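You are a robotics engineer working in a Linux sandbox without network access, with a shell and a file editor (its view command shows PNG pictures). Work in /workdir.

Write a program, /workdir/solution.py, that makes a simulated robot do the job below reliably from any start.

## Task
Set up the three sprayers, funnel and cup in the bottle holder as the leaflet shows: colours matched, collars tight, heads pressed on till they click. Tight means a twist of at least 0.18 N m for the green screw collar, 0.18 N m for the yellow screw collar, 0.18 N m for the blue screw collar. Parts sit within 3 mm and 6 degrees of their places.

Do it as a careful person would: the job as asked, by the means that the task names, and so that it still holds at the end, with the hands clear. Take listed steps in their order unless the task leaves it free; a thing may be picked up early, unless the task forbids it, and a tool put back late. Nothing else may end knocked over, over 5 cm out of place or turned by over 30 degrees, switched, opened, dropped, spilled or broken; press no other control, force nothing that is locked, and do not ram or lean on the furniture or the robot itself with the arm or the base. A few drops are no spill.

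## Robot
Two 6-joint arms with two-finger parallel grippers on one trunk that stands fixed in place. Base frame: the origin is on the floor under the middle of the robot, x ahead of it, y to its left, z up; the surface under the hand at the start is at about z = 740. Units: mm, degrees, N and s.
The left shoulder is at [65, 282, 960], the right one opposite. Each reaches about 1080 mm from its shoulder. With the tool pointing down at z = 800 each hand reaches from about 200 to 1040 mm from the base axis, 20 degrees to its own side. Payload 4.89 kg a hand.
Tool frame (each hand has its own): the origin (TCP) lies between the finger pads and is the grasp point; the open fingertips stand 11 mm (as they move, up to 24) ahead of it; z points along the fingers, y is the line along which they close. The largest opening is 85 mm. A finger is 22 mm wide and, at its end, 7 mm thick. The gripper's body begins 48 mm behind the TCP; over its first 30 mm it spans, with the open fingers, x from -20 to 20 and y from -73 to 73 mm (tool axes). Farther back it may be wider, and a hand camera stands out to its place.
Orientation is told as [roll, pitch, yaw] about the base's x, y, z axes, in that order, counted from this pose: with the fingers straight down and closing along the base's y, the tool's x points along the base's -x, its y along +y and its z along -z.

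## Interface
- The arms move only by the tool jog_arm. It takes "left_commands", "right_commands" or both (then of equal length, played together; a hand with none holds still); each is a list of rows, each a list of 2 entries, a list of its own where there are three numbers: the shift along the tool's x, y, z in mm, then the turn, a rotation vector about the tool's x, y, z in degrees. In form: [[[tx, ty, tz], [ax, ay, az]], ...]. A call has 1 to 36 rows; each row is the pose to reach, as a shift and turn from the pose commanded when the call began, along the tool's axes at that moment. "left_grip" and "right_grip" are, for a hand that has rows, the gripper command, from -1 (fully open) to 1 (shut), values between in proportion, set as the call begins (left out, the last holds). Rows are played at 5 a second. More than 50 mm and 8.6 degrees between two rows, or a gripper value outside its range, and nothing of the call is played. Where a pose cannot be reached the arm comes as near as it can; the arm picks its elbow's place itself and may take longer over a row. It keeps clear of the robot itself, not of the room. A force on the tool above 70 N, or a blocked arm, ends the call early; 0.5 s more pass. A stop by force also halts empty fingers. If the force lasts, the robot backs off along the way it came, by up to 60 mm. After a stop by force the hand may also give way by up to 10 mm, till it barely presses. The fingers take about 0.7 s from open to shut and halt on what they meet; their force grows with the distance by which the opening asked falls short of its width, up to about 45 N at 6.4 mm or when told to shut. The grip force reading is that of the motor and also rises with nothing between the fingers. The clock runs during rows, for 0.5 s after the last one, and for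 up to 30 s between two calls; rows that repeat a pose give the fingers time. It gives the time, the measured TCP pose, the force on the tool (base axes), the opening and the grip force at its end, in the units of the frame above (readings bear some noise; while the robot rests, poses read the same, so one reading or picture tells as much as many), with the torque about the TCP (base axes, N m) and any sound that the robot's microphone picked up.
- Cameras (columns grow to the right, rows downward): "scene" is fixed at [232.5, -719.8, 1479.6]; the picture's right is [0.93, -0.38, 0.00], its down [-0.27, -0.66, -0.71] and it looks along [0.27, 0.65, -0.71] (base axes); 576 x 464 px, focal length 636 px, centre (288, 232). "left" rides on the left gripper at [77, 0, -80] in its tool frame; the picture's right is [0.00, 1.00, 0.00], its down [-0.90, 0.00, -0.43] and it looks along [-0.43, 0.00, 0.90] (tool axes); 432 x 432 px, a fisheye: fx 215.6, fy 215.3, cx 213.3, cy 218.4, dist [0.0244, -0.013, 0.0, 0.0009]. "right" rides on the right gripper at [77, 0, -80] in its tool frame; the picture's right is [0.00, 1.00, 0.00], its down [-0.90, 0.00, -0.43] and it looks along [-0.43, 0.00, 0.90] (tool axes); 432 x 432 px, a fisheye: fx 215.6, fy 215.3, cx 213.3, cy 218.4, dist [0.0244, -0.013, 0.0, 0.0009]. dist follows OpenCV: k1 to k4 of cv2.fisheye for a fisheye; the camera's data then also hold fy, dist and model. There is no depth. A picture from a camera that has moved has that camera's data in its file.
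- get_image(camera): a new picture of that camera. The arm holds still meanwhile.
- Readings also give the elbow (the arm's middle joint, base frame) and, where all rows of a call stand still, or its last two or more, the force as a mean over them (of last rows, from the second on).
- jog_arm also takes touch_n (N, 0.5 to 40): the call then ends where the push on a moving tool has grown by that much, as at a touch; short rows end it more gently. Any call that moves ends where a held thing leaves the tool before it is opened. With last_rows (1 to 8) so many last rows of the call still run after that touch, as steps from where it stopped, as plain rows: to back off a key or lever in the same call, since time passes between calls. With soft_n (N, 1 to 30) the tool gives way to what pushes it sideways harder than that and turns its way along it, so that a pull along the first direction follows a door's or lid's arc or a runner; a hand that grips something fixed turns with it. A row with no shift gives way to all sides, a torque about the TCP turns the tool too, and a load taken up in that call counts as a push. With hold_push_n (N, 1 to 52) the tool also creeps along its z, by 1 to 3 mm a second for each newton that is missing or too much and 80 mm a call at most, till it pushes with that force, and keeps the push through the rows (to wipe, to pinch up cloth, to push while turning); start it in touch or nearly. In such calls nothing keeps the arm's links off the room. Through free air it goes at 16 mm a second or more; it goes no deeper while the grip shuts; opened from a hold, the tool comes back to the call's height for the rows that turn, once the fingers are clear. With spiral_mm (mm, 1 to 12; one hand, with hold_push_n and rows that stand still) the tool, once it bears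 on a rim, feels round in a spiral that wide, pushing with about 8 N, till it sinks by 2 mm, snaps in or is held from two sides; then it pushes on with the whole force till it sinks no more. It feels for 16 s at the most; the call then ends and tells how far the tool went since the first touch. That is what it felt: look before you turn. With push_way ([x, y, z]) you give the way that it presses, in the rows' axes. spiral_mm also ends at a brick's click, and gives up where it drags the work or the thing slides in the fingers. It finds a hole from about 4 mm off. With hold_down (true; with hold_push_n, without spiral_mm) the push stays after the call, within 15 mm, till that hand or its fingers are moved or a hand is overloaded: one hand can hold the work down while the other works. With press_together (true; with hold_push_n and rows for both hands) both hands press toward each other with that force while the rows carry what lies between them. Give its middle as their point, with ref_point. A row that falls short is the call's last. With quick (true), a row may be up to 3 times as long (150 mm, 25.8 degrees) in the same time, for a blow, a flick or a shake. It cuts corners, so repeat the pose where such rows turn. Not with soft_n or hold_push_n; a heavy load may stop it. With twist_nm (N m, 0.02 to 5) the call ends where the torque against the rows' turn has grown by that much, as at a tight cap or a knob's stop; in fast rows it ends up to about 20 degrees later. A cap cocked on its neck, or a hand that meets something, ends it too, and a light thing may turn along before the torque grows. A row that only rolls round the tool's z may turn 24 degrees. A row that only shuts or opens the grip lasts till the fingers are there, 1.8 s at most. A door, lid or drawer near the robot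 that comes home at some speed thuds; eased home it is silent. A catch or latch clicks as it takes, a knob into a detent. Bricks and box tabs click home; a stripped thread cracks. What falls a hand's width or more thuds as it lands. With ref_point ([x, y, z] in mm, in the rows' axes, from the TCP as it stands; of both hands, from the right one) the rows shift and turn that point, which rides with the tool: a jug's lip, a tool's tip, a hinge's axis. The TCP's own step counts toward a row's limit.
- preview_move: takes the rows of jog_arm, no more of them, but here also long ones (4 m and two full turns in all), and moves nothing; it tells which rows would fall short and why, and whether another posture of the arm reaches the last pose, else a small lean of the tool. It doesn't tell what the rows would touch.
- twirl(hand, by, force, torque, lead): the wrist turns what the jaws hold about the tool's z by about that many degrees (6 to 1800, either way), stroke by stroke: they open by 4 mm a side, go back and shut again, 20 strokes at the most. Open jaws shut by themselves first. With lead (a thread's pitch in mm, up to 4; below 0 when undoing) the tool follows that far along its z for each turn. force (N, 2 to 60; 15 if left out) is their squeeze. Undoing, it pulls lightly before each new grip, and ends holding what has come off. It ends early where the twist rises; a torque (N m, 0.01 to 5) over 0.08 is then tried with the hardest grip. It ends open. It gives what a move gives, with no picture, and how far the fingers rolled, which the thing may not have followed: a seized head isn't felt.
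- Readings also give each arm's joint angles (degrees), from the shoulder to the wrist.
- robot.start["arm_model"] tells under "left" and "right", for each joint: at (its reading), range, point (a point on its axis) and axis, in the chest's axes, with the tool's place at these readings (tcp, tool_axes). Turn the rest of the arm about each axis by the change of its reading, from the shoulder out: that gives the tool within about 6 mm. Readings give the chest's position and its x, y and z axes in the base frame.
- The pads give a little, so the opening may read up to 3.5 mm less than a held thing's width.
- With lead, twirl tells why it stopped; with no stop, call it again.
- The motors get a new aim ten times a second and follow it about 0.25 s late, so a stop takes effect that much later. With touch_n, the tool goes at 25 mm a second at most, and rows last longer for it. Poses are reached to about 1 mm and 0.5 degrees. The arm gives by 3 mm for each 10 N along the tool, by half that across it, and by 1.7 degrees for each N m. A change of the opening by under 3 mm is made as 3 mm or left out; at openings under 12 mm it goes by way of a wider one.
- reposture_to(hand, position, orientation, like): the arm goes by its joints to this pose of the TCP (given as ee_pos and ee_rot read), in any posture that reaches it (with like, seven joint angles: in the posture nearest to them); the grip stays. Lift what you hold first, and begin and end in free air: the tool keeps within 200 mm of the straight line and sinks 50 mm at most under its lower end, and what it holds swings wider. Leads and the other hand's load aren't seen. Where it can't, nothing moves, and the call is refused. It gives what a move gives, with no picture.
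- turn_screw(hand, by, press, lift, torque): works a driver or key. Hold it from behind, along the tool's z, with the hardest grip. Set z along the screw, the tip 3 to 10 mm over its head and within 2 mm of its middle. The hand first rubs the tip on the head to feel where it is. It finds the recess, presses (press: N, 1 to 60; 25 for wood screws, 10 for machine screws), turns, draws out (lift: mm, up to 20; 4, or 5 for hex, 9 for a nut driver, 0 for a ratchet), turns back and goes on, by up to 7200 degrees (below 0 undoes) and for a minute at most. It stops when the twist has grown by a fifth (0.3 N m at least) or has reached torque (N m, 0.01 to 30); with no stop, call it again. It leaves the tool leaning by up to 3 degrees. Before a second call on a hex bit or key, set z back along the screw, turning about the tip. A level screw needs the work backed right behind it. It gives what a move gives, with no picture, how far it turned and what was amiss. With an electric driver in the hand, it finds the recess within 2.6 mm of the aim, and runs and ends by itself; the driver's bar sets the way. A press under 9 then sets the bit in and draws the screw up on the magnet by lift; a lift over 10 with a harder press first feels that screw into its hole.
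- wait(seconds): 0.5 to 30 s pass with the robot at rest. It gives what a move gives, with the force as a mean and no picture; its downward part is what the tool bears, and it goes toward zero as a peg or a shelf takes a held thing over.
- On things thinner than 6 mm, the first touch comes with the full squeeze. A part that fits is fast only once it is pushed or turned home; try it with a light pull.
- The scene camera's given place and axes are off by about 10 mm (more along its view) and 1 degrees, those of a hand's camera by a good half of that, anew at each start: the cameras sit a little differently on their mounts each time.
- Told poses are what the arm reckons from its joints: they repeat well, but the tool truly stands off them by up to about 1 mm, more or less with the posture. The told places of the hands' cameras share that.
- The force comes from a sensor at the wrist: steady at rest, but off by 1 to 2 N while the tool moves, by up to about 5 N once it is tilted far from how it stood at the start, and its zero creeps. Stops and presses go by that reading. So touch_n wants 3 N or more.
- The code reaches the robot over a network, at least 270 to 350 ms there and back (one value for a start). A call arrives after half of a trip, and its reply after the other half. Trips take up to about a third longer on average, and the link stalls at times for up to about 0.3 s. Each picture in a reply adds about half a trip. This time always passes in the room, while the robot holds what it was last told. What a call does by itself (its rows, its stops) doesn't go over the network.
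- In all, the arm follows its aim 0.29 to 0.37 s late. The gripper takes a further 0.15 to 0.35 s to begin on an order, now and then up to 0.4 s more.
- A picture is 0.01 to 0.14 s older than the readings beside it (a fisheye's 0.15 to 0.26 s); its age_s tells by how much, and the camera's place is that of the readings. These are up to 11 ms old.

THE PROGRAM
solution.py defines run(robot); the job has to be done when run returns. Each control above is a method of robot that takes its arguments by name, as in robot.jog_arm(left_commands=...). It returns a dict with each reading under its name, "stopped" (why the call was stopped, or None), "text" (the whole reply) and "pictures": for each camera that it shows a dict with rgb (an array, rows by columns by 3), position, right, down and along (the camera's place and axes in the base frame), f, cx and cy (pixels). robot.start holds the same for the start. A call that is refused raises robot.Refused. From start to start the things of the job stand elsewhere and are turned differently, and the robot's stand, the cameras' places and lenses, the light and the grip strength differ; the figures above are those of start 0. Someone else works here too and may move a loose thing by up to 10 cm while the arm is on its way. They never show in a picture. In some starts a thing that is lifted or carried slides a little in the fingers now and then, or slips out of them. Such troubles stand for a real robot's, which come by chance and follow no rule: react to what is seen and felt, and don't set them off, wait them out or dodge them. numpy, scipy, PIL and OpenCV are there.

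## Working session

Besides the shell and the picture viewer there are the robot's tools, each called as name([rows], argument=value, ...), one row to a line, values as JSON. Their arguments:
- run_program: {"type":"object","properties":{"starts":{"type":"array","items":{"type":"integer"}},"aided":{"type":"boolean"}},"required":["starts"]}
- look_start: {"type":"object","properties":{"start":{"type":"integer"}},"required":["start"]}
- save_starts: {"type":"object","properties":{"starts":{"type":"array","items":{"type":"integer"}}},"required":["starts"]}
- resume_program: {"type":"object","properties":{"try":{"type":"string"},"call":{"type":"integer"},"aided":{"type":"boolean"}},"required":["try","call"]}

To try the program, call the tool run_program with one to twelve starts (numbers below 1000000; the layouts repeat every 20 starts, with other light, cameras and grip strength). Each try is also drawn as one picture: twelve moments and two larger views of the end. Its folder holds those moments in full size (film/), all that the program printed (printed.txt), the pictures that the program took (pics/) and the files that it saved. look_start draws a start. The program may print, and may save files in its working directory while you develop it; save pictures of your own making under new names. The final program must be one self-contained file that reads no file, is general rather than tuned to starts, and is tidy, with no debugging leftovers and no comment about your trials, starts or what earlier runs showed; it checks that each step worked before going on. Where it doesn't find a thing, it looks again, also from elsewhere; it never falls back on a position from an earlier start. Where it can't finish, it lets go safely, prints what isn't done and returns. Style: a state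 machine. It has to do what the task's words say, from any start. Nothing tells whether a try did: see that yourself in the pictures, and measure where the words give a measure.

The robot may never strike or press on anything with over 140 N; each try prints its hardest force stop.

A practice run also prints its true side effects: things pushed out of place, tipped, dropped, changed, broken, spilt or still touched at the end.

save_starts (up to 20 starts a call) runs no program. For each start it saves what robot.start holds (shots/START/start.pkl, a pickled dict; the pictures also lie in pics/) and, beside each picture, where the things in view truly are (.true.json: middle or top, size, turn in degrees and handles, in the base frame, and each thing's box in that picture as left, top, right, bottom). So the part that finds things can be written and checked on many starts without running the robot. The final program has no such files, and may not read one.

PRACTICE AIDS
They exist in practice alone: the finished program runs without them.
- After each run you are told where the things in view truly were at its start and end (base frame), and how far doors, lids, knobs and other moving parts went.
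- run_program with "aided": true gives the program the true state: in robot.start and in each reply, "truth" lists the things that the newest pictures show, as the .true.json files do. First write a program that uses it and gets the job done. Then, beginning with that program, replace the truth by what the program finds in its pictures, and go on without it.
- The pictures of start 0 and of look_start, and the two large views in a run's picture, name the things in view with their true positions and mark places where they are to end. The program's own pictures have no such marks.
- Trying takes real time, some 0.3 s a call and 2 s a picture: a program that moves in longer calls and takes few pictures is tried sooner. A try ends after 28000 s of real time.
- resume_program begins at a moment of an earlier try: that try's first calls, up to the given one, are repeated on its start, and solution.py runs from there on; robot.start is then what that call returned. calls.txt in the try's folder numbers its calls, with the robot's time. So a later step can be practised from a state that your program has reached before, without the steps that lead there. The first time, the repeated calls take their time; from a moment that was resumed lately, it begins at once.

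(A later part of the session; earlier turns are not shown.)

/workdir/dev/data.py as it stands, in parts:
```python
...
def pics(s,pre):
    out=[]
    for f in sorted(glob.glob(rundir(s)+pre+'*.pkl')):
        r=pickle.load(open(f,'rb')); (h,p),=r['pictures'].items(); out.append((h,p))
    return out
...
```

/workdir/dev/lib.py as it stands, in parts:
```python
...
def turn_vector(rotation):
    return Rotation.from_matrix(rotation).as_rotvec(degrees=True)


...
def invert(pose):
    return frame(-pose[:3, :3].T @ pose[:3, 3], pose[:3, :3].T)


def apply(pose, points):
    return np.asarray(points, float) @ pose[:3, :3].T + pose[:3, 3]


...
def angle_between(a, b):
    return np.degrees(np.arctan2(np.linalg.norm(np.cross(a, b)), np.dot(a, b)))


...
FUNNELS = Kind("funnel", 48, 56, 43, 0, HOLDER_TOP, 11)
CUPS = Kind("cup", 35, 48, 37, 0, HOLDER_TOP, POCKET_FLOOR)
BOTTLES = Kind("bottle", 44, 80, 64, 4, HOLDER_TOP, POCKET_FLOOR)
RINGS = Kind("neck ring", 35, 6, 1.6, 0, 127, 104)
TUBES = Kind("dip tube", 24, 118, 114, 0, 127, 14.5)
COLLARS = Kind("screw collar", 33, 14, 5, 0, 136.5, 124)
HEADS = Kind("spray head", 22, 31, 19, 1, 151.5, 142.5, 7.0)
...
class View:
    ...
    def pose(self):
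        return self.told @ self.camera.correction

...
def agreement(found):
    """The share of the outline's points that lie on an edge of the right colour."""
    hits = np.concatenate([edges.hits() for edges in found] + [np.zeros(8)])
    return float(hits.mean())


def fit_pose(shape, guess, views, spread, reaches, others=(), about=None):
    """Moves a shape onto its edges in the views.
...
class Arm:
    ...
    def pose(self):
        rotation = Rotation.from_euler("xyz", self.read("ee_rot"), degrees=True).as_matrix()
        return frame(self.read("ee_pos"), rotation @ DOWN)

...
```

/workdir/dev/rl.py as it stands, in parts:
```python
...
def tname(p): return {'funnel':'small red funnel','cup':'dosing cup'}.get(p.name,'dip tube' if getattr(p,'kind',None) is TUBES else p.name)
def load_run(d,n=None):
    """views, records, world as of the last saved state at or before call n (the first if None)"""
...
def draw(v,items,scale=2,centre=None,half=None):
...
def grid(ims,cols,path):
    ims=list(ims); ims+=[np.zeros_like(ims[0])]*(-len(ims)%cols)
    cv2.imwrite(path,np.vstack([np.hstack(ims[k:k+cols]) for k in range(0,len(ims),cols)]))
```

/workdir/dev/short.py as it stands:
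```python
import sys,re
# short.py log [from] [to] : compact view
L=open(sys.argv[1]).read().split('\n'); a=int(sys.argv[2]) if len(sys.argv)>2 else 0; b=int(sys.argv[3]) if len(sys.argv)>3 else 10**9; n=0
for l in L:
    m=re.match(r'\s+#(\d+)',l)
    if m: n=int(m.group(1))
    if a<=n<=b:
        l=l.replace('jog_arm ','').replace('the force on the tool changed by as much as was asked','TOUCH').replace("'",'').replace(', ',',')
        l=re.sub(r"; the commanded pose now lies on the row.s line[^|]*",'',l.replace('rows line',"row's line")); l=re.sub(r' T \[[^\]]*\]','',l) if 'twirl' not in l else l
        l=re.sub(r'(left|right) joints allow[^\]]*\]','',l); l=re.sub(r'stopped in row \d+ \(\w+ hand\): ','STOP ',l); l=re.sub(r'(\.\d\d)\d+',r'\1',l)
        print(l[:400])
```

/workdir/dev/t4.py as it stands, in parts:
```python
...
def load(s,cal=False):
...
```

run_program(starts=[3,4,5,6,7,8], aided=true)

```text
start 3: the program ran to its end; ended at 802 s after 335 calls; force stops 0; side effects: none; picture: runs/012_start3/film.png
truly, at the start (base frame, mm): green bottle middle [766.0, 58.0, 800.0], turned -78.0 degrees; green neck ring middle [515.0, 97.0, 745.0], turned -97.0 degrees; dip tube middle [681.0, 304.0, 811.0], turned -86.0 degrees; yellow bottle middle [886.0, 324.0, 800.0], turned -9.0 degrees; yellow neck ring middle [392.0, 152.0, 745.0], turned 24.0 degrees; dip tube middle [738.0, 308.0, 811.0], turned -86.0 degrees; blue bottle middle [764.0, 208.0, 800.0], turned -32.0 degrees; blue neck ring middle [591.0, 166.0, 745.0], turned -94.0 degrees; dip tube middle [795.0, 312.0, 811.0], turned -86.0 degrees; dosing cup middle [391.0, -274.0, 768.0], turned -44.0 degrees; small red funnel middle [594.0, 290.0, 771.0], turned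 -50.0 degrees; green screw collar middle [477.0, -59.0, 757.0], turned -131.0 degrees; green spray head middle [681.0, -229.0, 796.0], turned -96.0 degrees; yellow screw collar middle [436.0, -120.0, 757.0], turned 80.0 degrees; yellow spray head middle [532.0, -213.0, 796.0], turned -96.0 degrees; blue screw collar middle [479.0, 166.0, 757.0], turned -87.0 degrees
truly, at the end (base frame, mm): green bottle middle [680.0, 89.0, 806.0], turned -90.0 degrees; green neck ring middle [562.0, 98.0, 745.0], turned -111.0 degrees; dip tube middle [682.0, 304.0, 811.0], turned -85.0 degrees; yellow bottle middle [681.0, 0.0, 806.0], turned -90.0 degrees; yellow neck ring middle [392.0, 142.0, 745.0], turned 30.0 degrees; dip tube middle [542.0, 227.0, 748.0], turned 151.0 degrees; blue bottle middle [680.0, -89.0, 806.0], turned 0.0 degrees; blue neck ring middle [423.0, 14.0, 745.0], turned -153.0 degrees; dip tube middle [649.0, 280.0, 748.0], turned 4.0 degrees; dosing cup middle [612.0, 44.0, 774.0], turned -11.0 degrees; small red funnel middle [613.0, -45.0, 782.0], turned -75.0 degrees; green screw collar middle [565.0, 4.0, 757.0], turned -156.0 degrees; green spray head middle [684.0, -224.0, 807.0], turned -95.0 degrees; yellow screw collar middle [449.0, -125.0, 757.0], turned 65.0 degrees; yellow spray head middle [605.0, -169.0, 760.0], turned -89.0 degrees; blue screw collar middle [237.0, 4.0, 756.0], turned -71.0 degrees
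The sprayer set is complete.

start 4: the program crashed; ended at 77 s after 43 calls; force stops 0; side effects: none; picture: runs/012_start4/film.png
truly, at the start (base frame, mm): green bottle middle [765.0, 187.0, 800.0], turned 117.0 degrees; green neck ring middle [419.0, 327.0, 745.0], turned 59.0 degrees; dip tube middle [658.0, 350.0, 811.0], turned -90.0 degrees; yellow bottle middle [880.0, 354.0, 800.0], turned 97.0 degrees; yellow neck ring middle [480.0, 171.0, 745.0], turned 161.0 degrees; dip tube middle [715.0, 350.0, 811.0], turned -90.0 degrees; blue bottle middle [341.0, 180.0, 800.0], turned 79.0 degrees; blue neck ring middle [509.0, -89.0, 745.0], turned 19.0 degrees; dip tube middle [772.0, 350.0, 811.0], turned -90.0 degrees; dosing cup middle [519.0, 104.0, 768.0], turned -155.0 degrees; small red funnel middle [568.0, 370.0, 771.0], turned -37.0 degrees; green screw collar middle [515.0, 29.0, 757.0], turned -81.0 degrees; green spray head middle [661.0, -177.0, 796.0], turned -84.0 degrees; yellow screw collar middle [407.0, 18.0, 757.0], turned 158.0 degrees; yellow spray head middle [511.0, -192.0, 796.0], turned -84.0 degrees; blue screw collar middle [434.0, 93.0, 757.0], turned -148.0 degrees
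truly, at the end (base frame, mm): green bottle middle [765.0, 187.0, 800.0], turned 117.0 degrees; green neck ring middle [419.0, 327.0, 745.0], turned 59.0 degrees; dip tube middle [658.0, 350.0, 811.0], turned -90.0 degrees; yellow bottle middle [880.0, 354.0, 800.0], turned 97.0 degrees; yellow neck ring middle [480.0, 171.0, 745.0], turned 161.0 degrees; dip tube middle [715.0, 350.0, 811.0], turned -90.0 degrees; blue bottle middle [341.0, 180.0, 800.0], turned 79.0 degrees; blue neck ring middle [509.0, -89.0, 745.0], turned 19.0 degrees; dip tube middle [772.0, 350.0, 811.0], turned -90.0 degrees; dosing cup middle [519.0, 104.0, 768.0], turned -155.0 degrees; small red funnel middle [568.0, 370.0, 771.0], turned -37.0 degrees; green screw collar middle [515.0, 29.0, 757.0], turned -81.0 degrees; green spray head middle [661.0, -177.0, 796.0], turned -84.0 degrees; yellow screw collar middle [407.0, 18.0, 757.0], turned 158.0 degrees; yellow spray head middle [511.0, -192.0, 796.0], turned -84.0 degrees; blue screw collar middle [434.0, 93.0, 757.0], turned -148.0 degrees
Traceback (most recent call last):
  File "solution.py", line 1315, in run
    was=state; n=len(spy.pics); state=getattr(job,state.name.lower())()
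                                      ~~~~~~~~~~~~~~~~~~~~~~~~~~~~~~~^^
  File "solution.py", line 1126, in survey
    close += [self.look_from(lookout(top, *look)) for look in HOLDER_LOOKS]
              ~~~~~~~~~~~~~~^^^^^^^^^^^^^^^^^^^^^
  File "solution.py", line 1078, in look_from
    self.travel(self.arm, pose)
    ~~~~~~~~~~~^^^^^^^^^^^^^^^^
  File "solution.py", line 1075, in travel
    return arm.go(*way, step=40 if load is None else 25, opening=opening) and arm.at(goal)
           ~~~~~~^^^^^^^^^^^^^^^^^^^^^^^^^^^^^^^^^^^^^^^^^^^^^^^^^^^^^^^^
  File "solution.py", line 925, in go
    return all(self.jog(poses[k:k + 23], opening, **options) for k in range(0, len(poses), 23))
  File "solution.py", line 925, in <genexpr>
    return all(self.jog(poses[k:k + 23], opening, **options) for k in range(0, len(poses), 23))
               ~~~~~~~~^^^^^^^^^^^^^^^^^^^^^^^^^^^^^^^^^^^^^
  File "solution.py", line 912, in jog
    self.reply = self.robot.jog_arm(**self.rows(poses), **options)
                 ~~~~~~~~~~~~~~~~~~^^^^^^^^^^^^^^^^^^^^^^^^^^^^^^^
  File "solution.py", line 1292, in g
    r=f(**k); s.n+=1
Refused: row 1 steps farther than a row can; nothing moved

start 5: the program crashed; ended at 76 s after 43 calls; force stops 0; side effects: none; picture: runs/012_start5/film.png
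truly, at the start (base frame, mm): green bottle middle [657.0, 205.0, 800.0], turned 77.0 degrees; green neck ring middle [790.0, 263.0, 745.0], turned -106.0 degrees; dip tube middle [761.0, 365.0, 811.0], turned -68.0 degrees; yellow bottle middle [875.0, 177.0, 800.0], turned 28.0 degrees; yellow neck ring middle [688.0, 284.0, 745.0], turned 117.0 degrees; dip tube middle [814.0, 387.0, 811.0], turned -68.0 degrees; blue bottle middle [508.0, 351.0, 800.0], turned 130.0 degrees; blue neck ring middle [856.0, 260.0, 745.0], turned -114.0 degrees; dip tube middle [866.0, 408.0, 811.0], turned -68.0 degrees; dosing cup middle [544.0, -193.0, 768.0], turned -139.0 degrees; small red funnel middle [560.0, 232.0, 771.0], turned 33.0 degrees; green screw collar middle [840.0, -58.0, 757.0], turned -20.0 degrees; green spray head middle [858.0, -165.0, 796.0], turned -89.0 degrees; yellow screw collar middle [658.0, 130.0, 757.0], turned -32.0 degrees; yellow spray head middle [708.0, -169.0, 796.0], turned -89.0 degrees; blue screw collar middle [545.0, -110.0, 757.0], turned 39.0 degrees
truly, at the end (base frame, mm): green bottle middle [657.0, 205.0, 800.0], turned 77.0 degrees; green neck ring middle [790.0, 263.0, 745.0], turned -106.0 degrees; dip tube middle [761.0, 365.0, 811.0], turned -68.0 degrees; yellow bottle middle [875.0, 177.0, 800.0], turned 28.0 degrees; yellow neck ring middle [688.0, 284.0, 745.0], turned 117.0 degrees; dip tube middle [814.0, 387.0, 811.0], turned -68.0 degrees; blue bottle middle [508.0, 351.0, 800.0], turned 130.0 degrees; blue neck ring middle [856.0, 260.0, 745.0], turned -114.0 degrees; dip tube middle [866.0, 408.0, 811.0], turned -68.0 degrees; dosing cup middle [544.0, -193.0, 768.0], turned -139.0 degrees; small red funnel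 middle [560.0, 232.0, 771.0], turned 33.0 degrees; green screw collar middle [840.0, -58.0, 757.0], turned -20.0 degrees; green spray head middle [858.0, -165.0, 796.0], turned -89.0 degrees; yellow screw collar middle [658.0, 130.0, 757.0], turned -32.0 degrees; yellow spray head middle [708.0, -169.0, 796.0], turned -89.0 degrees; blue screw collar middle [545.0, -110.0, 757.0], turned 39.0 degrees
Traceback (most recent call last):
  File "solution.py", line 1315, in run
    was=state; n=len(spy.pics); state=getattr(job,state.name.lower())()
                                      ~~~~~~~~~~~~~~~~~~~~~~~~~~~~~~~^^
  File "solution.py", line 1126, in survey
    close += [self.look_from(lookout(top, *look)) for look in HOLDER_LOOKS]
              ~~~~~~~~~~~~~~^^^^^^^^^^^^^^^^^^^^^
  File "solution.py", line 1078, in look_from
    self.travel(self.arm, pose)
    ~~~~~~~~~~~^^^^^^^^^^^^^^^^
  File "solution.py", line 1075, in travel
    return arm.go(*way, step=40 if load is None else 25, opening=opening) and arm.at(goal)
           ~~~~~~^^^^^^^^^^^^^^^^^^^^^^^^^^^^^^^^^^^^^^^^^^^^^^^^^^^^^^^^
  File "solution.py", line 925, in go
    return all(self.jog(poses[k:k + 23], opening, **options) for k in range(0, len(poses), 23))
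  File "solution.py", line 925, in <genexpr>
    return all(self.jog(poses[k:k + 23], opening, **options) for k in range(0, len(poses), 23))
               ~~~~~~~~^^^^^^^^^^^^^^^^^^^^^^^^^^^^^^^^^^^^^
  File "solution.py", line 912, in jog
    self.reply = self.robot.jog_arm(**self.rows(poses), **options)
                 ~~~~~~~~~~~~~~~~~~^^^^^^^^^^^^^^^^^^^^^^^^^^^^^^^
  File "solution.py", line 1292, in g
    r=f(**k); s.n+=1
Refused: row 1 steps farther than a row can; nothing moved

start 6: the program crashed; ended at 80 s after 43 calls; force stops 0; side effects: none; picture: runs/012_start6/film.png
truly, at the start (base frame, mm): green bottle middle [604.0, 105.0, 800.0], turned 14.0 degrees; green neck ring middle [837.0, -13.0, 745.0], turned 28.0 degrees; dip tube middle [728.0, 366.0, 811.0], turned -93.0 degrees; yellow bottle middle [948.0, 370.0, 800.0], turned -120.0 degrees; yellow neck ring middle [672.0, 202.0, 745.0], turned -38.0 degrees; dip tube middle [785.0, 363.0, 811.0], turned -93.0 degrees; blue bottle middle [475.0, 31.0, 800.0], turned 123.0 degrees; blue neck ring middle [698.0, 273.0, 745.0], turned -1.0 degrees; dip tube middle [842.0, 359.0, 811.0], turned -93.0 degrees; dosing cup middle [476.0, -73.0, 768.0], turned -129.0 degrees; small red funnel middle [820.0, 248.0, 771.0], turned -157.0 degrees; green screw collar middle [587.0, -32.0, 757.0], turned 103.0 degrees; green spray head middle [870.0, -172.0, 796.0], turned -86.0 degrees; yellow screw collar middle [648.0, -253.0, 757.0], turned 116.0 degrees; yellow spray head middle [720.0, -181.0, 796.0], turned -86.0 degrees; blue screw collar middle [446.0, 160.0, 757.0], turned -151.0 degrees
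truly, at the end (base frame, mm): green bottle middle [604.0, 105.0, 800.0], turned 14.0 degrees; green neck ring middle [837.0, -13.0, 745.0], turned 28.0 degrees; dip tube middle [728.0, 366.0, 811.0], turned -93.0 degrees; yellow bottle middle [948.0, 370.0, 800.0], turned -120.0 degrees; yellow neck ring middle [672.0, 202.0, 745.0], turned -38.0 degrees; dip tube middle [785.0, 363.0, 811.0], turned -93.0 degrees; blue bottle middle [475.0, 31.0, 800.0], turned 123.0 degrees; blue neck ring middle [698.0, 273.0, 745.0], turned -1.0 degrees; dip tube middle [842.0, 359.0, 811.0], turned -93.0 degrees; dosing cup middle [476.0, -73.0, 768.0], turned -129.0 degrees; small red funnel middle [820.0, 248.0, 771.0], turned -157.0 degrees; green screw collar middle [587.0, -32.0, 757.0], turned 103.0 degrees; green spray head middle [870.0, -172.0, 796.0], turned -86.0 degrees; yellow screw collar middle [648.0, -253.0, 757.0], turned 116.0 degrees; yellow spray head middle [720.0, -181.0, 796.0], turned -86.0 degrees; blue screw collar middle [446.0, 160.0, 757.0], turned -151.0 degrees
Traceback (most recent call last):
  File "solution.py", line 1315, in run
    was=state; n=len(spy.pics); state=getattr(job,state.name.lower())()
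                                      ~~~~~~~~~~~~~~~~~~~~~~~~~~~~~~~^^
  File "solution.py", line 1126, in survey
    close += [self.look_from(lookout(top, *look)) for look in HOLDER_LOOKS]
              ~~~~~~~~~~~~~~^^^^^^^^^^^^^^^^^^^^^
  File "solution.py", line 1078, in look_from
    self.travel(self.arm, pose)
    ~~~~~~~~~~~^^^^^^^^^^^^^^^^
  File "solution.py", line 1075, in travel
    return arm.go(*way, step=40 if load is None else 25, opening=opening) and arm.at(goal)
           ~~~~~~^^^^^^^^^^^^^^^^^^^^^^^^^^^^^^^^^^^^^^^^^^^^^^^^^^^^^^^^
  File "solution.py", line 925, in go
    return all(self.jog(poses[k:k + 23], opening, **options) for k in range(0, len(poses), 23))
  File "solution.py", line 925, in <genexpr>
    return all(self.jog(poses[k:k + 23], opening, **options) for k in range(0, len(poses), 23))
               ~~~~~~~~^^^^^^^^^^^^^^^^^^^^^^^^^^^^^^^^^^^^^
  File "solution.py", line 912, in jog
    self.reply = self.robot.jog_arm(**self.rows(poses), **options)
                 ~~~~~~~~~~~~~~~~~~^^^^^^^^^^^^^^^^^^^^^^^^^^^^^^^
  File "solution.py", line 1292, in g
    r=f(**k); s.n+=1
Refused: row 1 steps farther than a row can; nothing moved

start 7: the program crashed; ended at 82 s after 43 calls; force stops 0; side effects: none; picture: runs/012_start7/film.png
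truly, at the start (base frame, mm): green bottle middle [797.0, 185.0, 800.0], turned 4.0 degrees; green neck ring middle [615.0, 186.0, 745.0], turned -12.0 degrees; dip tube middle [816.0, 352.0, 811.0], turned -108.0 degrees; yellow bottle middle [683.0, 304.0, 800.0], turned 40.0 degrees; yellow neck ring middle [565.0, -116.0, 745.0], turned 140.0 degrees; dip tube middle [870.0, 334.0, 811.0], turned -108.0 degrees; blue bottle middle [795.0, 45.0, 800.0], turned 113.0 degrees; blue neck ring middle [416.0, -118.0, 745.0], turned 119.0 degrees; dip tube middle [925.0, 317.0, 811.0], turned -108.0 degrees; dosing cup middle [467.0, -207.0, 768.0], turned -98.0 degrees; small red funnel middle [539.0, 186.0, 771.0], turned -80.0 degrees; green screw collar middle [612.0, -25.0, 757.0], turned 140.0 degrees; green spray head middle [820.0, -168.0, 796.0], turned -78.0 degrees; yellow screw collar middle [422.0, 179.0, 757.0], turned -34.0 degrees; yellow spray head middle [673.0, -200.0, 796.0], turned -78.0 degrees; blue screw collar middle [550.0, -193.0, 757.0], turned -11.0 degrees
truly, at the end (base frame, mm): green bottle middle [797.0, 185.0, 800.0], turned 4.0 degrees; green neck ring middle [615.0, 186.0, 745.0], turned -12.0 degrees; dip tube middle [816.0, 352.0, 811.0], turned -108.0 degrees; yellow bottle middle [683.0, 304.0, 800.0], turned 40.0 degrees; yellow neck ring middle [565.0, -116.0, 745.0], turned 140.0 degrees; dip tube middle [870.0, 334.0, 811.0], turned -108.0 degrees; blue bottle middle [795.0, 45.0, 800.0], turned 113.0 degrees; blue neck ring middle [416.0, -118.0, 745.0], turned 119.0 degrees; dip tube middle [925.0, 317.0, 811.0], turned -108.0 degrees; dosing cup middle [467.0, -207.0, 768.0], turned -98.0 degrees; small red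 funnel middle [539.0, 186.0, 771.0], turned -80.0 degrees; green screw collar middle [612.0, -25.0, 757.0], turned 140.0 degrees; green spray head middle [820.0, -168.0, 796.0], turned -78.0 degrees; yellow screw collar middle [422.0, 179.0, 757.0], turned -34.0 degrees; yellow spray head middle [673.0, -200.0, 796.0], turned -78.0 degrees; blue screw collar middle [550.0, -193.0, 757.0], turned -11.0 degrees
Traceback (most recent call last):
  File "solution.py", line 1315, in run
    was=state; n=len(spy.pics); state=getattr(job,state.name.lower())()
                                      ~~~~~~~~~~~~~~~~~~~~~~~~~~~~~~~^^
  File "solution.py", line 1126, in survey
    close += [self.look_from(lookout(top, *look)) for look in HOLDER_LOOKS]
              ~~~~~~~~~~~~~~^^^^^^^^^^^^^^^^^^^^^
  File "solution.py", line 1078, in look_from
    self.travel(self.arm, pose)
    ~~~~~~~~~~~^^^^^^^^^^^^^^^^
  File "solution.py", line 1075, in travel
    return arm.go(*way, step=40 if load is None else 25, opening=opening) and arm.at(goal)
           ~~~~~~^^^^^^^^^^^^^^^^^^^^^^^^^^^^^^^^^^^^^^^^^^^^^^^^^^^^^^^^
  File "solution.py", line 925, in go
    return all(self.jog(poses[k:k + 23], opening, **options) for k in range(0, len(poses), 23))
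  File "solution.py", line 925, in <genexpr>
    return all(self.jog(poses[k:k + 23], opening, **options) for k in range(0, len(poses), 23))
               ~~~~~~~~^^^^^^^^^^^^^^^^^^^^^^^^^^^^^^^^^^^^^
  File "solution.py", line 912, in jog
    self.reply = self.robot.jog_arm(**self.rows(poses), **options)
                 ~~~~~~~~~~~~~~~~~~^^^^^^^^^^^^^^^^^^^^^^^^^^^^^^^
  File "solution.py", line 1292, in g
    r=f(**k); s.n+=1
Refused: row 1 steps farther than a row can; nothing moved

start 8: the program crashed; ended at 77 s after 43 calls; force stops 0; side effects: none; picture: runs/012_start8/film.png
truly, at the start (base frame, mm): green bottle middle [514.0, 181.0, 800.0], turned -85.0 degrees; green neck ring middle [812.0, 92.0, 745.0], turned -142.0 degrees; dip tube middle [702.0, 317.0, 811.0], turned -66.0 degrees; yellow bottle middle [787.0, 187.0, 800.0], turned 17.0 degrees; yellow neck ring middle [470.0, 350.0, 745.0], turned 173.0 degrees; dip tube middle [754.0, 341.0, 811.0], turned -66.0 degrees; blue bottle middle [615.0, 194.0, 800.0], turned -148.0 degrees; blue neck ring middle [551.0, 62.0, 745.0], turned 38.0 degrees; dip tube middle [806.0, 365.0, 811.0], turned -66.0 degrees; dosing cup middle [535.0, -311.0, 768.0], turned -3.0 degrees; small red funnel middle [442.0, 151.0, 771.0], turned 179.0 degrees; green screw collar middle [797.0, -108.0, 757.0], turned 26.0 degrees; green spray head middle [801.0, -220.0, 796.0], turned -94.0 degrees; yellow screw collar middle [501.0, -39.0, 757.0], turned -41.0 degrees; yellow spray head middle [652.0, -211.0, 796.0], turned -94.0 degrees; blue screw collar middle [490.0, -127.0, 757.0], turned -95.0 degrees
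truly, at the end (base frame, mm): green bottle middle [514.0, 181.0, 800.0], turned -85.0 degrees; green neck ring middle [812.0, 92.0, 745.0], turned -142.0 degrees; dip tube middle [702.0, 317.0, 811.0], turned -66.0 degrees; yellow bottle middle [787.0, 187.0, 800.0], turned 17.0 degrees; yellow neck ring middle [470.0, 350.0, 745.0], turned 173.0 degrees; dip tube middle [754.0, 341.0, 811.0], turned -66.0 degrees; blue bottle middle [615.0, 194.0, 800.0], turned -148.0 degrees; blue neck ring middle [551.0, 62.0, 745.0], turned 38.0 degrees; dip tube middle [806.0, 365.0, 811.0], turned -66.0 degrees; dosing cup middle [535.0, -311.0, 768.0], turned -3.0 degrees; small red funnel middle [442.0, 151.0, 771.0], turned 179.0 degrees; green screw collar middle [797.0, -108.0, 757.0], turned 26.0 degrees; green spray head middle [801.0, -220.0, 796.0], turned -94.0 degrees; yellow screw collar middle [501.0, -39.0, 757.0], turned -41.0 degrees; yellow spray head middle [652.0, -211.0, 796.0], turned -94.0 degrees; blue screw collar middle [490.0, -127.0, 757.0], turned -95.0 degrees
Traceback (most recent call last):
  File "solution.py", line 1315, in run
    was=state; n=len(spy.pics); state=getattr(job,state.name.lower())()
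                                      ~~~~~~~~~~~~~~~~~~~~~~~~~~~~~~~^^
  File "solution.py", line 1126, in survey
    close += [self.look_from(lookout(top, *look)) for look in HOLDER_LOOKS]
              ~~~~~~~~~~~~~~^^^^^^^^^^^^^^^^^^^^^
  File "solution.py", line 1078, in look_from
    self.travel(self.arm, pose)
    ~~~~~~~~~~~^^^^^^^^^^^^^^^^
  File "solution.py", line 1075, in travel
    return arm.go(*way, step=40 if load is None else 25, opening=opening) and arm.at(goal)
           ~~~~~~^^^^^^^^^^^^^^^^^^^^^^^^^^^^^^^^^^^^^^^^^^^^^^^^^^^^^^^^
  File "solution.py", line 925, in go
    return all(self.jog(poses[k:k + 23], opening, **options) for k in range(0, len(poses), 23))
  File "solution.py", line 925, in <genexpr>
    return all(self.jog(poses[k:k + 23], opening, **options) for k in range(0, len(poses), 23))
               ~~~~~~~~^^^^^^^^^^^^^^^^^^^^^^^^^^^^^^^^^^^^^
  File "solution.py", line 912, in jog
    self.reply = self.robot.jog_arm(**self.rows(poses), **options)
                 ~~~~~~~~~~~~~~~~~~^^^^^^^^^^^^^^^^^^^^^^^^^^^^^^^
  File "solution.py", line 1292, in g
    r=f(**k); s.n+=1
Refused: row 1 steps farther than a row can; nothing moved
```

```bash
cd /workdir && python dev/short.py runs/012_start4/log.txt 36 50 | cut -c1-300; python dev/short.py runs/012_start3/log.txt | grep -E "DROPPED|left the tool"; python - <<'E'
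import pickle
R=pickle.load(open('/workdir/runs/012_start3/pics.pkl','rb'))
print(R[-1]['truth'][0])
E
```

```text
   #36 picture 16 right
   #37 right 21 {} t 68.8 [684.9,56.5,1076.7] [0.4,14.6,0.0] F [0.0,0.0,-0.9] op 85.1 right hand out of reach,approached as far as the arm can: row 4 (row 4: joint 3 at its end (1 is at the shoulder); short by 24.0 mm and 0.0 degrees)
   #38 left 18 {} t 72.9 [632.7,103.2,1102.8] [0.9,-2.5,-74.2] F [-7.9,45.9,4.8] op 85.6 left hand out of reach,approached as far as the arm can: row 14 (row 14: the arm would meet the other arm; short by 28.0 mm and 5.0 degrees)
   #39 picture 17 left
   #40 left 15 {} t 74.7 [632.5,103.0,1103.0] [0.9,-2.5,-74.2] F [-7.7,46.0,5.3] op 85.1 left hand out of reach,approached as far as the arm can: row 2 (row 2: the arm would meet the other arm; short by 5.0 mm and 7.0 degrees)
   #41 picture 18 left
   #42 left 23 {} t 76.5 [632.4,102.7,1102.9] [0.9,-2.1,-73.8] F [-7.5,45.1,5.6] op 85.1 left hand out of reach,approached as far as the arm can: row 2 (row 2: the arm would meet the other arm; short by 2.0 mm and 7.0 degrees)

DROPPED green neck ring [561.9  95.7 891.7]
DROPPED yellow neck ring [392.3 152.3 824.2]
DROPPED blue neck ring [645.2   9.2 890.5]
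DROPPED green dip tube [694.4 145.9 890.8]
DROPPED yellow dip tube [680.1 304.1 850. ]
DROPPED blue dip tube [777.6 252.5 890.8]
DROPPED yellow screw collar [ 435.4 -118.7  835.2]
DROPPED green screw collar [562.7   3.9 885.3]
DROPPED blue screw collar [569.7  51.2 885.3]
DROPPED blue spray head [ 620.9 -189.3  900.2]
DROPPED yellow spray head [626.1 -71.8 900.1]
DROPPED green spray head [ 683.1 -212.3  901.5]
{'name': 'green bottle', 'centre': [680.0, 89.0, 806.0], 'size': [44.0, 44.0, 121.0], 'yaw': -90.0, 'tilt': 0, 'foot_top_z': [746.0, 867.0]}
```

```bash
cd /workdir && cat > dev/t11.py <<'E'
from rl import *
V,R,W=load_run(sys.argv[1]); ims=[]; seen=[]
for name in dict.fromkeys(r['part'] for r in R if r['state']=='DROP'):
    ks=[k for k,r in enumerate(R) if r['state']=='DROP' and r['part']==name]
    tn={'funnel':'small red funnel','cup':'dosing cup'}.get(name,'dip tube' if 'tube' in name else name)
    T=[t for t in R[ks[-1]]['truth'] if t['name']==tn and (tn!='dip tube' or (t['tilt']>20 and t['centre'] not in seen))]
    print(name,ks,T[:1])
    if T and (T[0]['tilt']>5):
        seen.append(T[0]['centre']); ims+=[draw(V[k],[],2,T[0]['centre'],70) for k in (ks*4)[:4]]
grid(ims,4,'/workdir/v/a.png')
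E
OMP_NUM_THREADS=1 python dev/t11.py runs/012_start3
```

```text
green neck ring [38, 39, 40] [{'name': 'green neck ring', 'centre': [562.0, 98.0, 745.0], 'size': [35.0, 35.0, 10.0], 'yaw': -111.0, 'tilt': 0, 'foot_top_z': [740.0, 750.0]}]
yellow neck ring [42, 43, 44] [{'name': 'yellow neck ring', 'centre': [392.0, 142.0, 745.0], 'size': [35.0, 35.0, 10.0], 'yaw': 30.0, 'tilt': 0, 'foot_top_z': [740.0, 750.0]}]
blue neck ring [46, 47, 48] [{'name': 'blue neck ring', 'centre': [423.0, 14.0, 745.0], 'size': [35.0, 35.0, 10.0], 'yaw': -153.0, 'tilt': 0, 'foot_top_z': [740.0, 750.0]}]
green dip tube [50, 51, 52] [{'name': 'dip tube', 'centre': [542.0, 227.0, 748.0], 'size': [24.0, 24.0, 122.0], 'yaw': 151.0, 'tilt': 86, 'foot_top_z': [728.0, 769.0]}]
yellow dip tube [54, 55, 56] []
blue dip tube [58, 59, 60] [{'name': 'dip tube', 'centre': [649.0, 280.0, 748.0], 'size': [24.0, 24.0, 122.0], 'yaw': 4.0, 'tilt': 86, 'foot_top_z': [728.0, 769.0]}]
yellow screw collar [62, 63, 64] [{'name': 'yellow screw collar', 'centre': [449.0, -125.0, 757.0], 'size': [33.0, 33.0, 35.0], 'yaw': 65.0, 'tilt': 90, 'foot_top_z': [737.0, 776.0]}]
green screw collar [66, 67, 68] [{'name': 'green screw collar', 'centre': [565.0, 4.0, 757.0], 'size': [33.0, 33.0, 35.0], 'yaw': -156.0, 'tilt': 0, 'foot_top_z': [740.0, 775.0]}]
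blue screw collar [70, 71, 72, 73] [{'name': 'blue screw collar', 'centre': [237.0, 4.0, 756.0], 'size': [33.0, 33.0, 35.0], 'yaw': -71.0, 'tilt': 134, 'foot_top_z': [729.0, 782.0]}]
blue spray head [75, 76, 77] []
yellow spray head [79, 80, 81] [{'name': 'yellow spray head', 'centre': [605.0, -169.0, 760.0], 'size': [75.0, 23.0, 56.0], 'yaw': -90.0, 'tilt': 70, 'foot_top_z': [727.0, 794.0]}]
green spray head [83, 84, 85] [{'name': 'green spray head', 'centre': [684.0, -224.0, 807.0], 'size': [75.0, 23.0, 56.0], 'yaw': -95.0, 'tilt': 0, 'foot_top_z': [779.0, 835.0]}]
```

View /workdir/v/a.png

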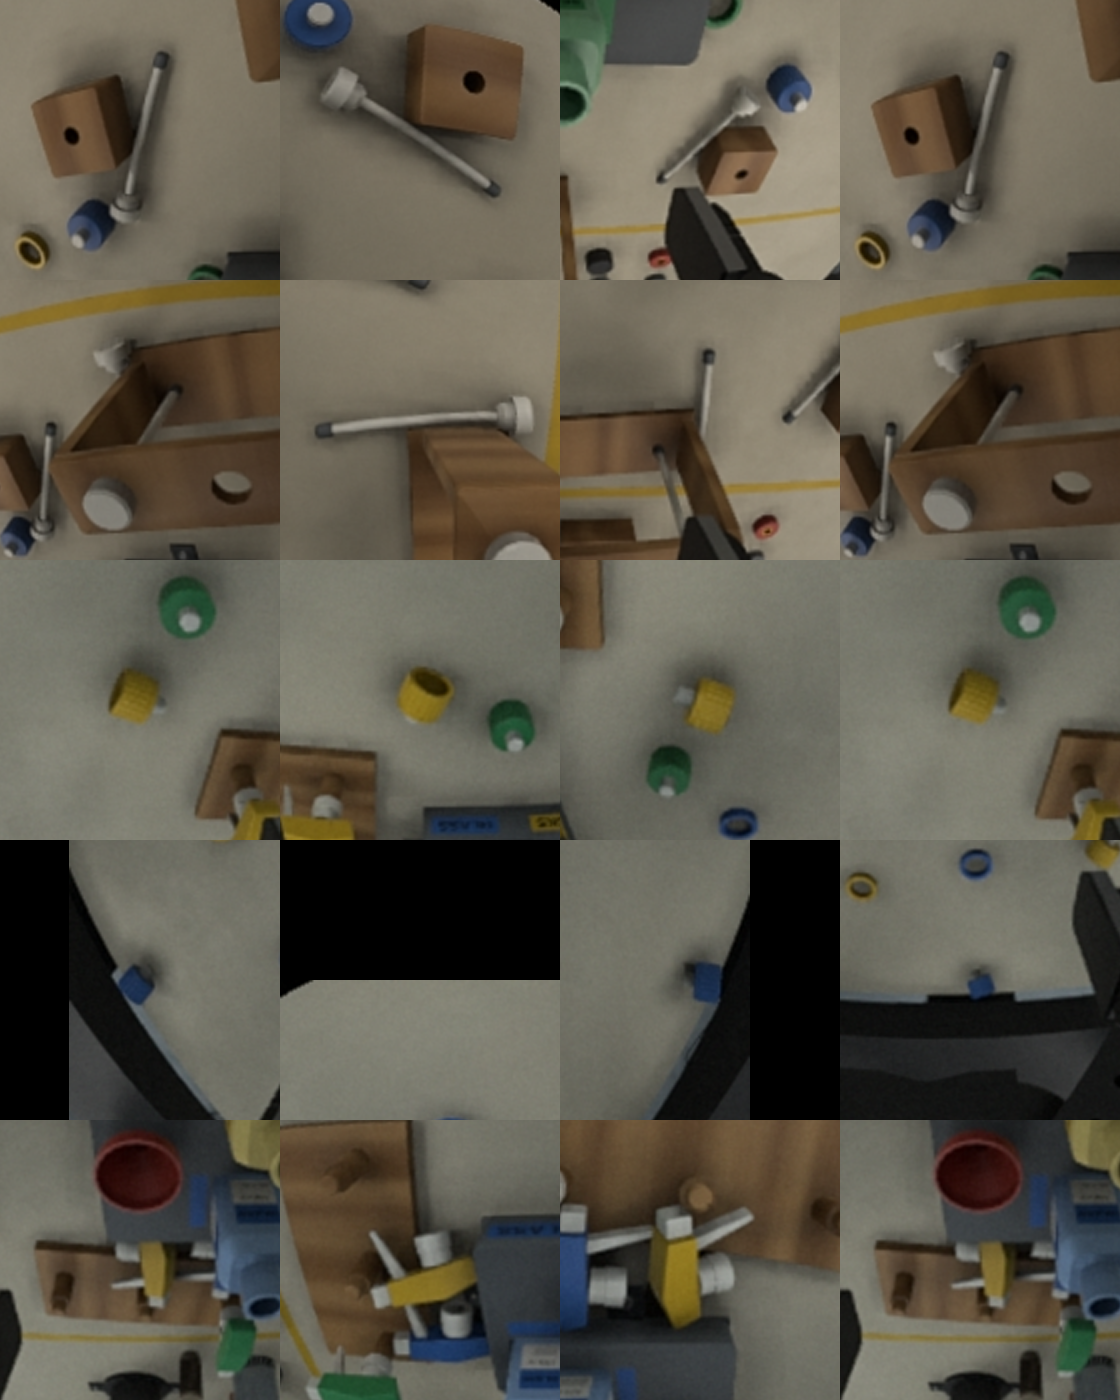

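```bash
cd /workdir && cat > dev/t12.py <<'E'
from rl import *
for d in sys.argv[1:]:
  V,R,W=load_run(d)
  for k,(v,r) in enumerate(zip(V,R)):
    if r['state']!='INSERT' or not r['truth']: continue
    p=next(p for p in W.parts if p.name==r['part']); pose=v.tool@r['held']
    mid={HEADS:(11.2,0,14.5),FUNNELS:(0,0,31),CUPS:(0,0,28),BOTTLES:(0,0,60.5),RINGS:(0,0,5),TUBES:(0,0,61),COLLARS:(0,0,17.3)}[p.kind]
    c=apply(pose,mid); T=[t for t in r['truth'] if t['name']==tname(p)]
    if not T: continue
    t=min(T,key=lambda t:np.linalg.norm(c-t['centre']))
    q,f=fit_pose(p.shape,pose,[v],(2,.1,2,.1,4,.1),(6,4,3,2,2),[],v.tool); m=invert(v.tool)@q@invert(pose)@v.tool
    print(k,p.name.ljust(20),'truth-model (tool)',(t['centre']-c)@v.tool[:3,:3],'tilt',t['tilt'],'model tilt %.1f'%angle_between(pose[:3,2],Z),'| fit',(apply(q,mid)-c)@v.tool[:3,:3],turn_vector(m[:3,:3])[1].round(1),round(agreement(f),2))
E
OMP_NUM_THREADS=1 python dev/t12.py runs/011_start2 runs/011_start0 runs/012_start3
```

```text
23 funnel               truth-model (tool) [-0.21  0.57 -0.16] tilt 0 model tilt 0.4 | fit [ 0.77 -0.09 -1.46] -0.3 0.72
26 cup                  truth-model (tool) [ 0.76 -0.08  0.23] tilt 0 model tilt 0.1 | fit [ 0.48 -0.2  -0.57] -0.1 0.86
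29 yellow bottle        truth-model (tool) [-0.53  0.28  0.55] tilt 0 model tilt 0.3 | fit [-2.56 -0.17  3.15] 1.4 0.92
32 blue bottle          truth-model (tool) [ 0.49  0.06 -0.32] tilt 0 model tilt 0.1 | fit [-1.67 -0.17  2.22] 1.2 0.87
35 green bottle         truth-model (tool) [0.46 0.44 0.31] tilt 0 model tilt 0.1 | fit [-1.8  -0.37  2.28] 1.0 0.72
38 green neck ring      truth-model (tool) [ 0.54  0.02 -0.43] tilt 1 model tilt 0.6 | fit [ 0.05 -0.14  0.1 ] -1.9 0.74
41 yellow neck ring     truth-model (tool) [ 1.36  0.51 -0.85] tilt 0 model tilt 0.1 | fit [ 0.06 -0.13  0.07] -2.6 0.9
44 blue neck ring       truth-model (tool) [ 1.47 -0.26 -0.14] tilt 0 model tilt 0.2 | fit [ 0.31 -0.12  0.29] -1.7 0.84
47 green dip tube       truth-model (tool) [ 0.02  0.4  -0.03] tilt 0 model tilt 0.4 | fit [-0.22  0.15 -0.26] -0.4 0.92
50 yellow dip tube      truth-model (tool) [-0.42 -0.32  0.32] tilt 0 model tilt 0.3 | fit [-0.65 -0.18 -0.22] -0.5 0.35
57 blue dip tube        truth-model (tool) [ 0.66  0.17 -0.09] tilt 0 model tilt 0.3 | fit [-0.2   0.13  0.17] -0.7 0.92
60 blue screw collar    truth-model (tool) [ 0.82 -0.37 -0.13] tilt 0 model tilt 0.2 | fit [-0.06 -0.15  0.67] 2.3 0.75
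63 green screw collar   truth-model (tool) [ 0.97 -0.18  0.93] tilt 0 model tilt 0.2 | fit [ 0.51 -0.11  0.25] 1.8 0.75
66 yellow screw collar  truth-model (tool) [ 0.88 -0.57  0.35] tilt 0 model tilt 0.3 | fit [ 0.21 -0.1   0.37] 0.8 0.59
72 yellow spray head    truth-model (tool) [ 1.06 -0.03  0.54] tilt 0 model tilt 0.2 | fit [ 0.28 -0.12  0.16] 1.3 0.54
75 green spray head     truth-model (tool) [0.5  0.71 4.38] tilt 9 model tilt 0.2 | fit [-0.1   0.    1.22] -0.7 0.38
29 funnel               truth-model (tool) [ 0.03 -0.48 -0.2 ] tilt 0 model tilt 0.0 | fit [ 1.17  0.14 -2.  ] -0.4 0.83
32 cup                  truth-model (tool) [ 0.34 -0.69 -0.24] tilt 0 model tilt 0.2 | fit [ 0.63  0.21 -1.22] -0.3 0.85
35 green bottle         truth-model (tool) [-0.76 -0.63 -0.79] tilt 0 model tilt 0.1 | fit [-1.64  0.19  1.86] 1.1 0.78
38 blue bottle          truth-model (tool) [ 0.27 -1.53 -0.22] tilt 0 model tilt 0.3 | fit [-2.89  0.11  2.93] 2.1 0.89
41 yellow bottle        truth-model (tool) [-1.65 -0.07  1.08] tilt 0 model tilt 0.1 | fit [-1.64 -0.04  1.98] 0.7 0.57
54 blue neck ring       truth-model (tool) [-0.05 -0.53  0.99] tilt 0 model tilt 0.3 | fit [0.13 0.1  0.05] -1.7 0.79
57 green neck ring      truth-model (tool) [0.13 0.26 1.12] tilt 3 model tilt 0.3 | fit [-0.09  0.25  1.43] -1.1 0.75
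23 funnel               truth-model (tool) [-0.29 -0.7   0.39] tilt 0 model tilt 0.3 | fit [ 1.   -0.02 -0.75] -0.4 0.83
26 cup                  truth-model (tool) [ 0.97 -0.7   0.22] tilt 0 model tilt 0.3 | fit [ 1.08  0.35 -0.72] 0.1 0.85
29 green bottle         truth-model (tool) [0.77 0.31 0.7 ] tilt 0 model tilt 0.5 | fit [-0.95  0.24  2.08] 0.9 0.81
32 blue bottle          truth-model (tool) [-0.9  -0.13  0.61] tilt 0 model tilt 0.2 | fit [-1.88 -0.03  2.49] 1.2 0.92
35 yellow bottle        truth-model (tool) [-1.   -0.43  1.38] tilt 0 model tilt 0.4 | fit [-1.82 -0.03  2.71] 0.8 0.75
```

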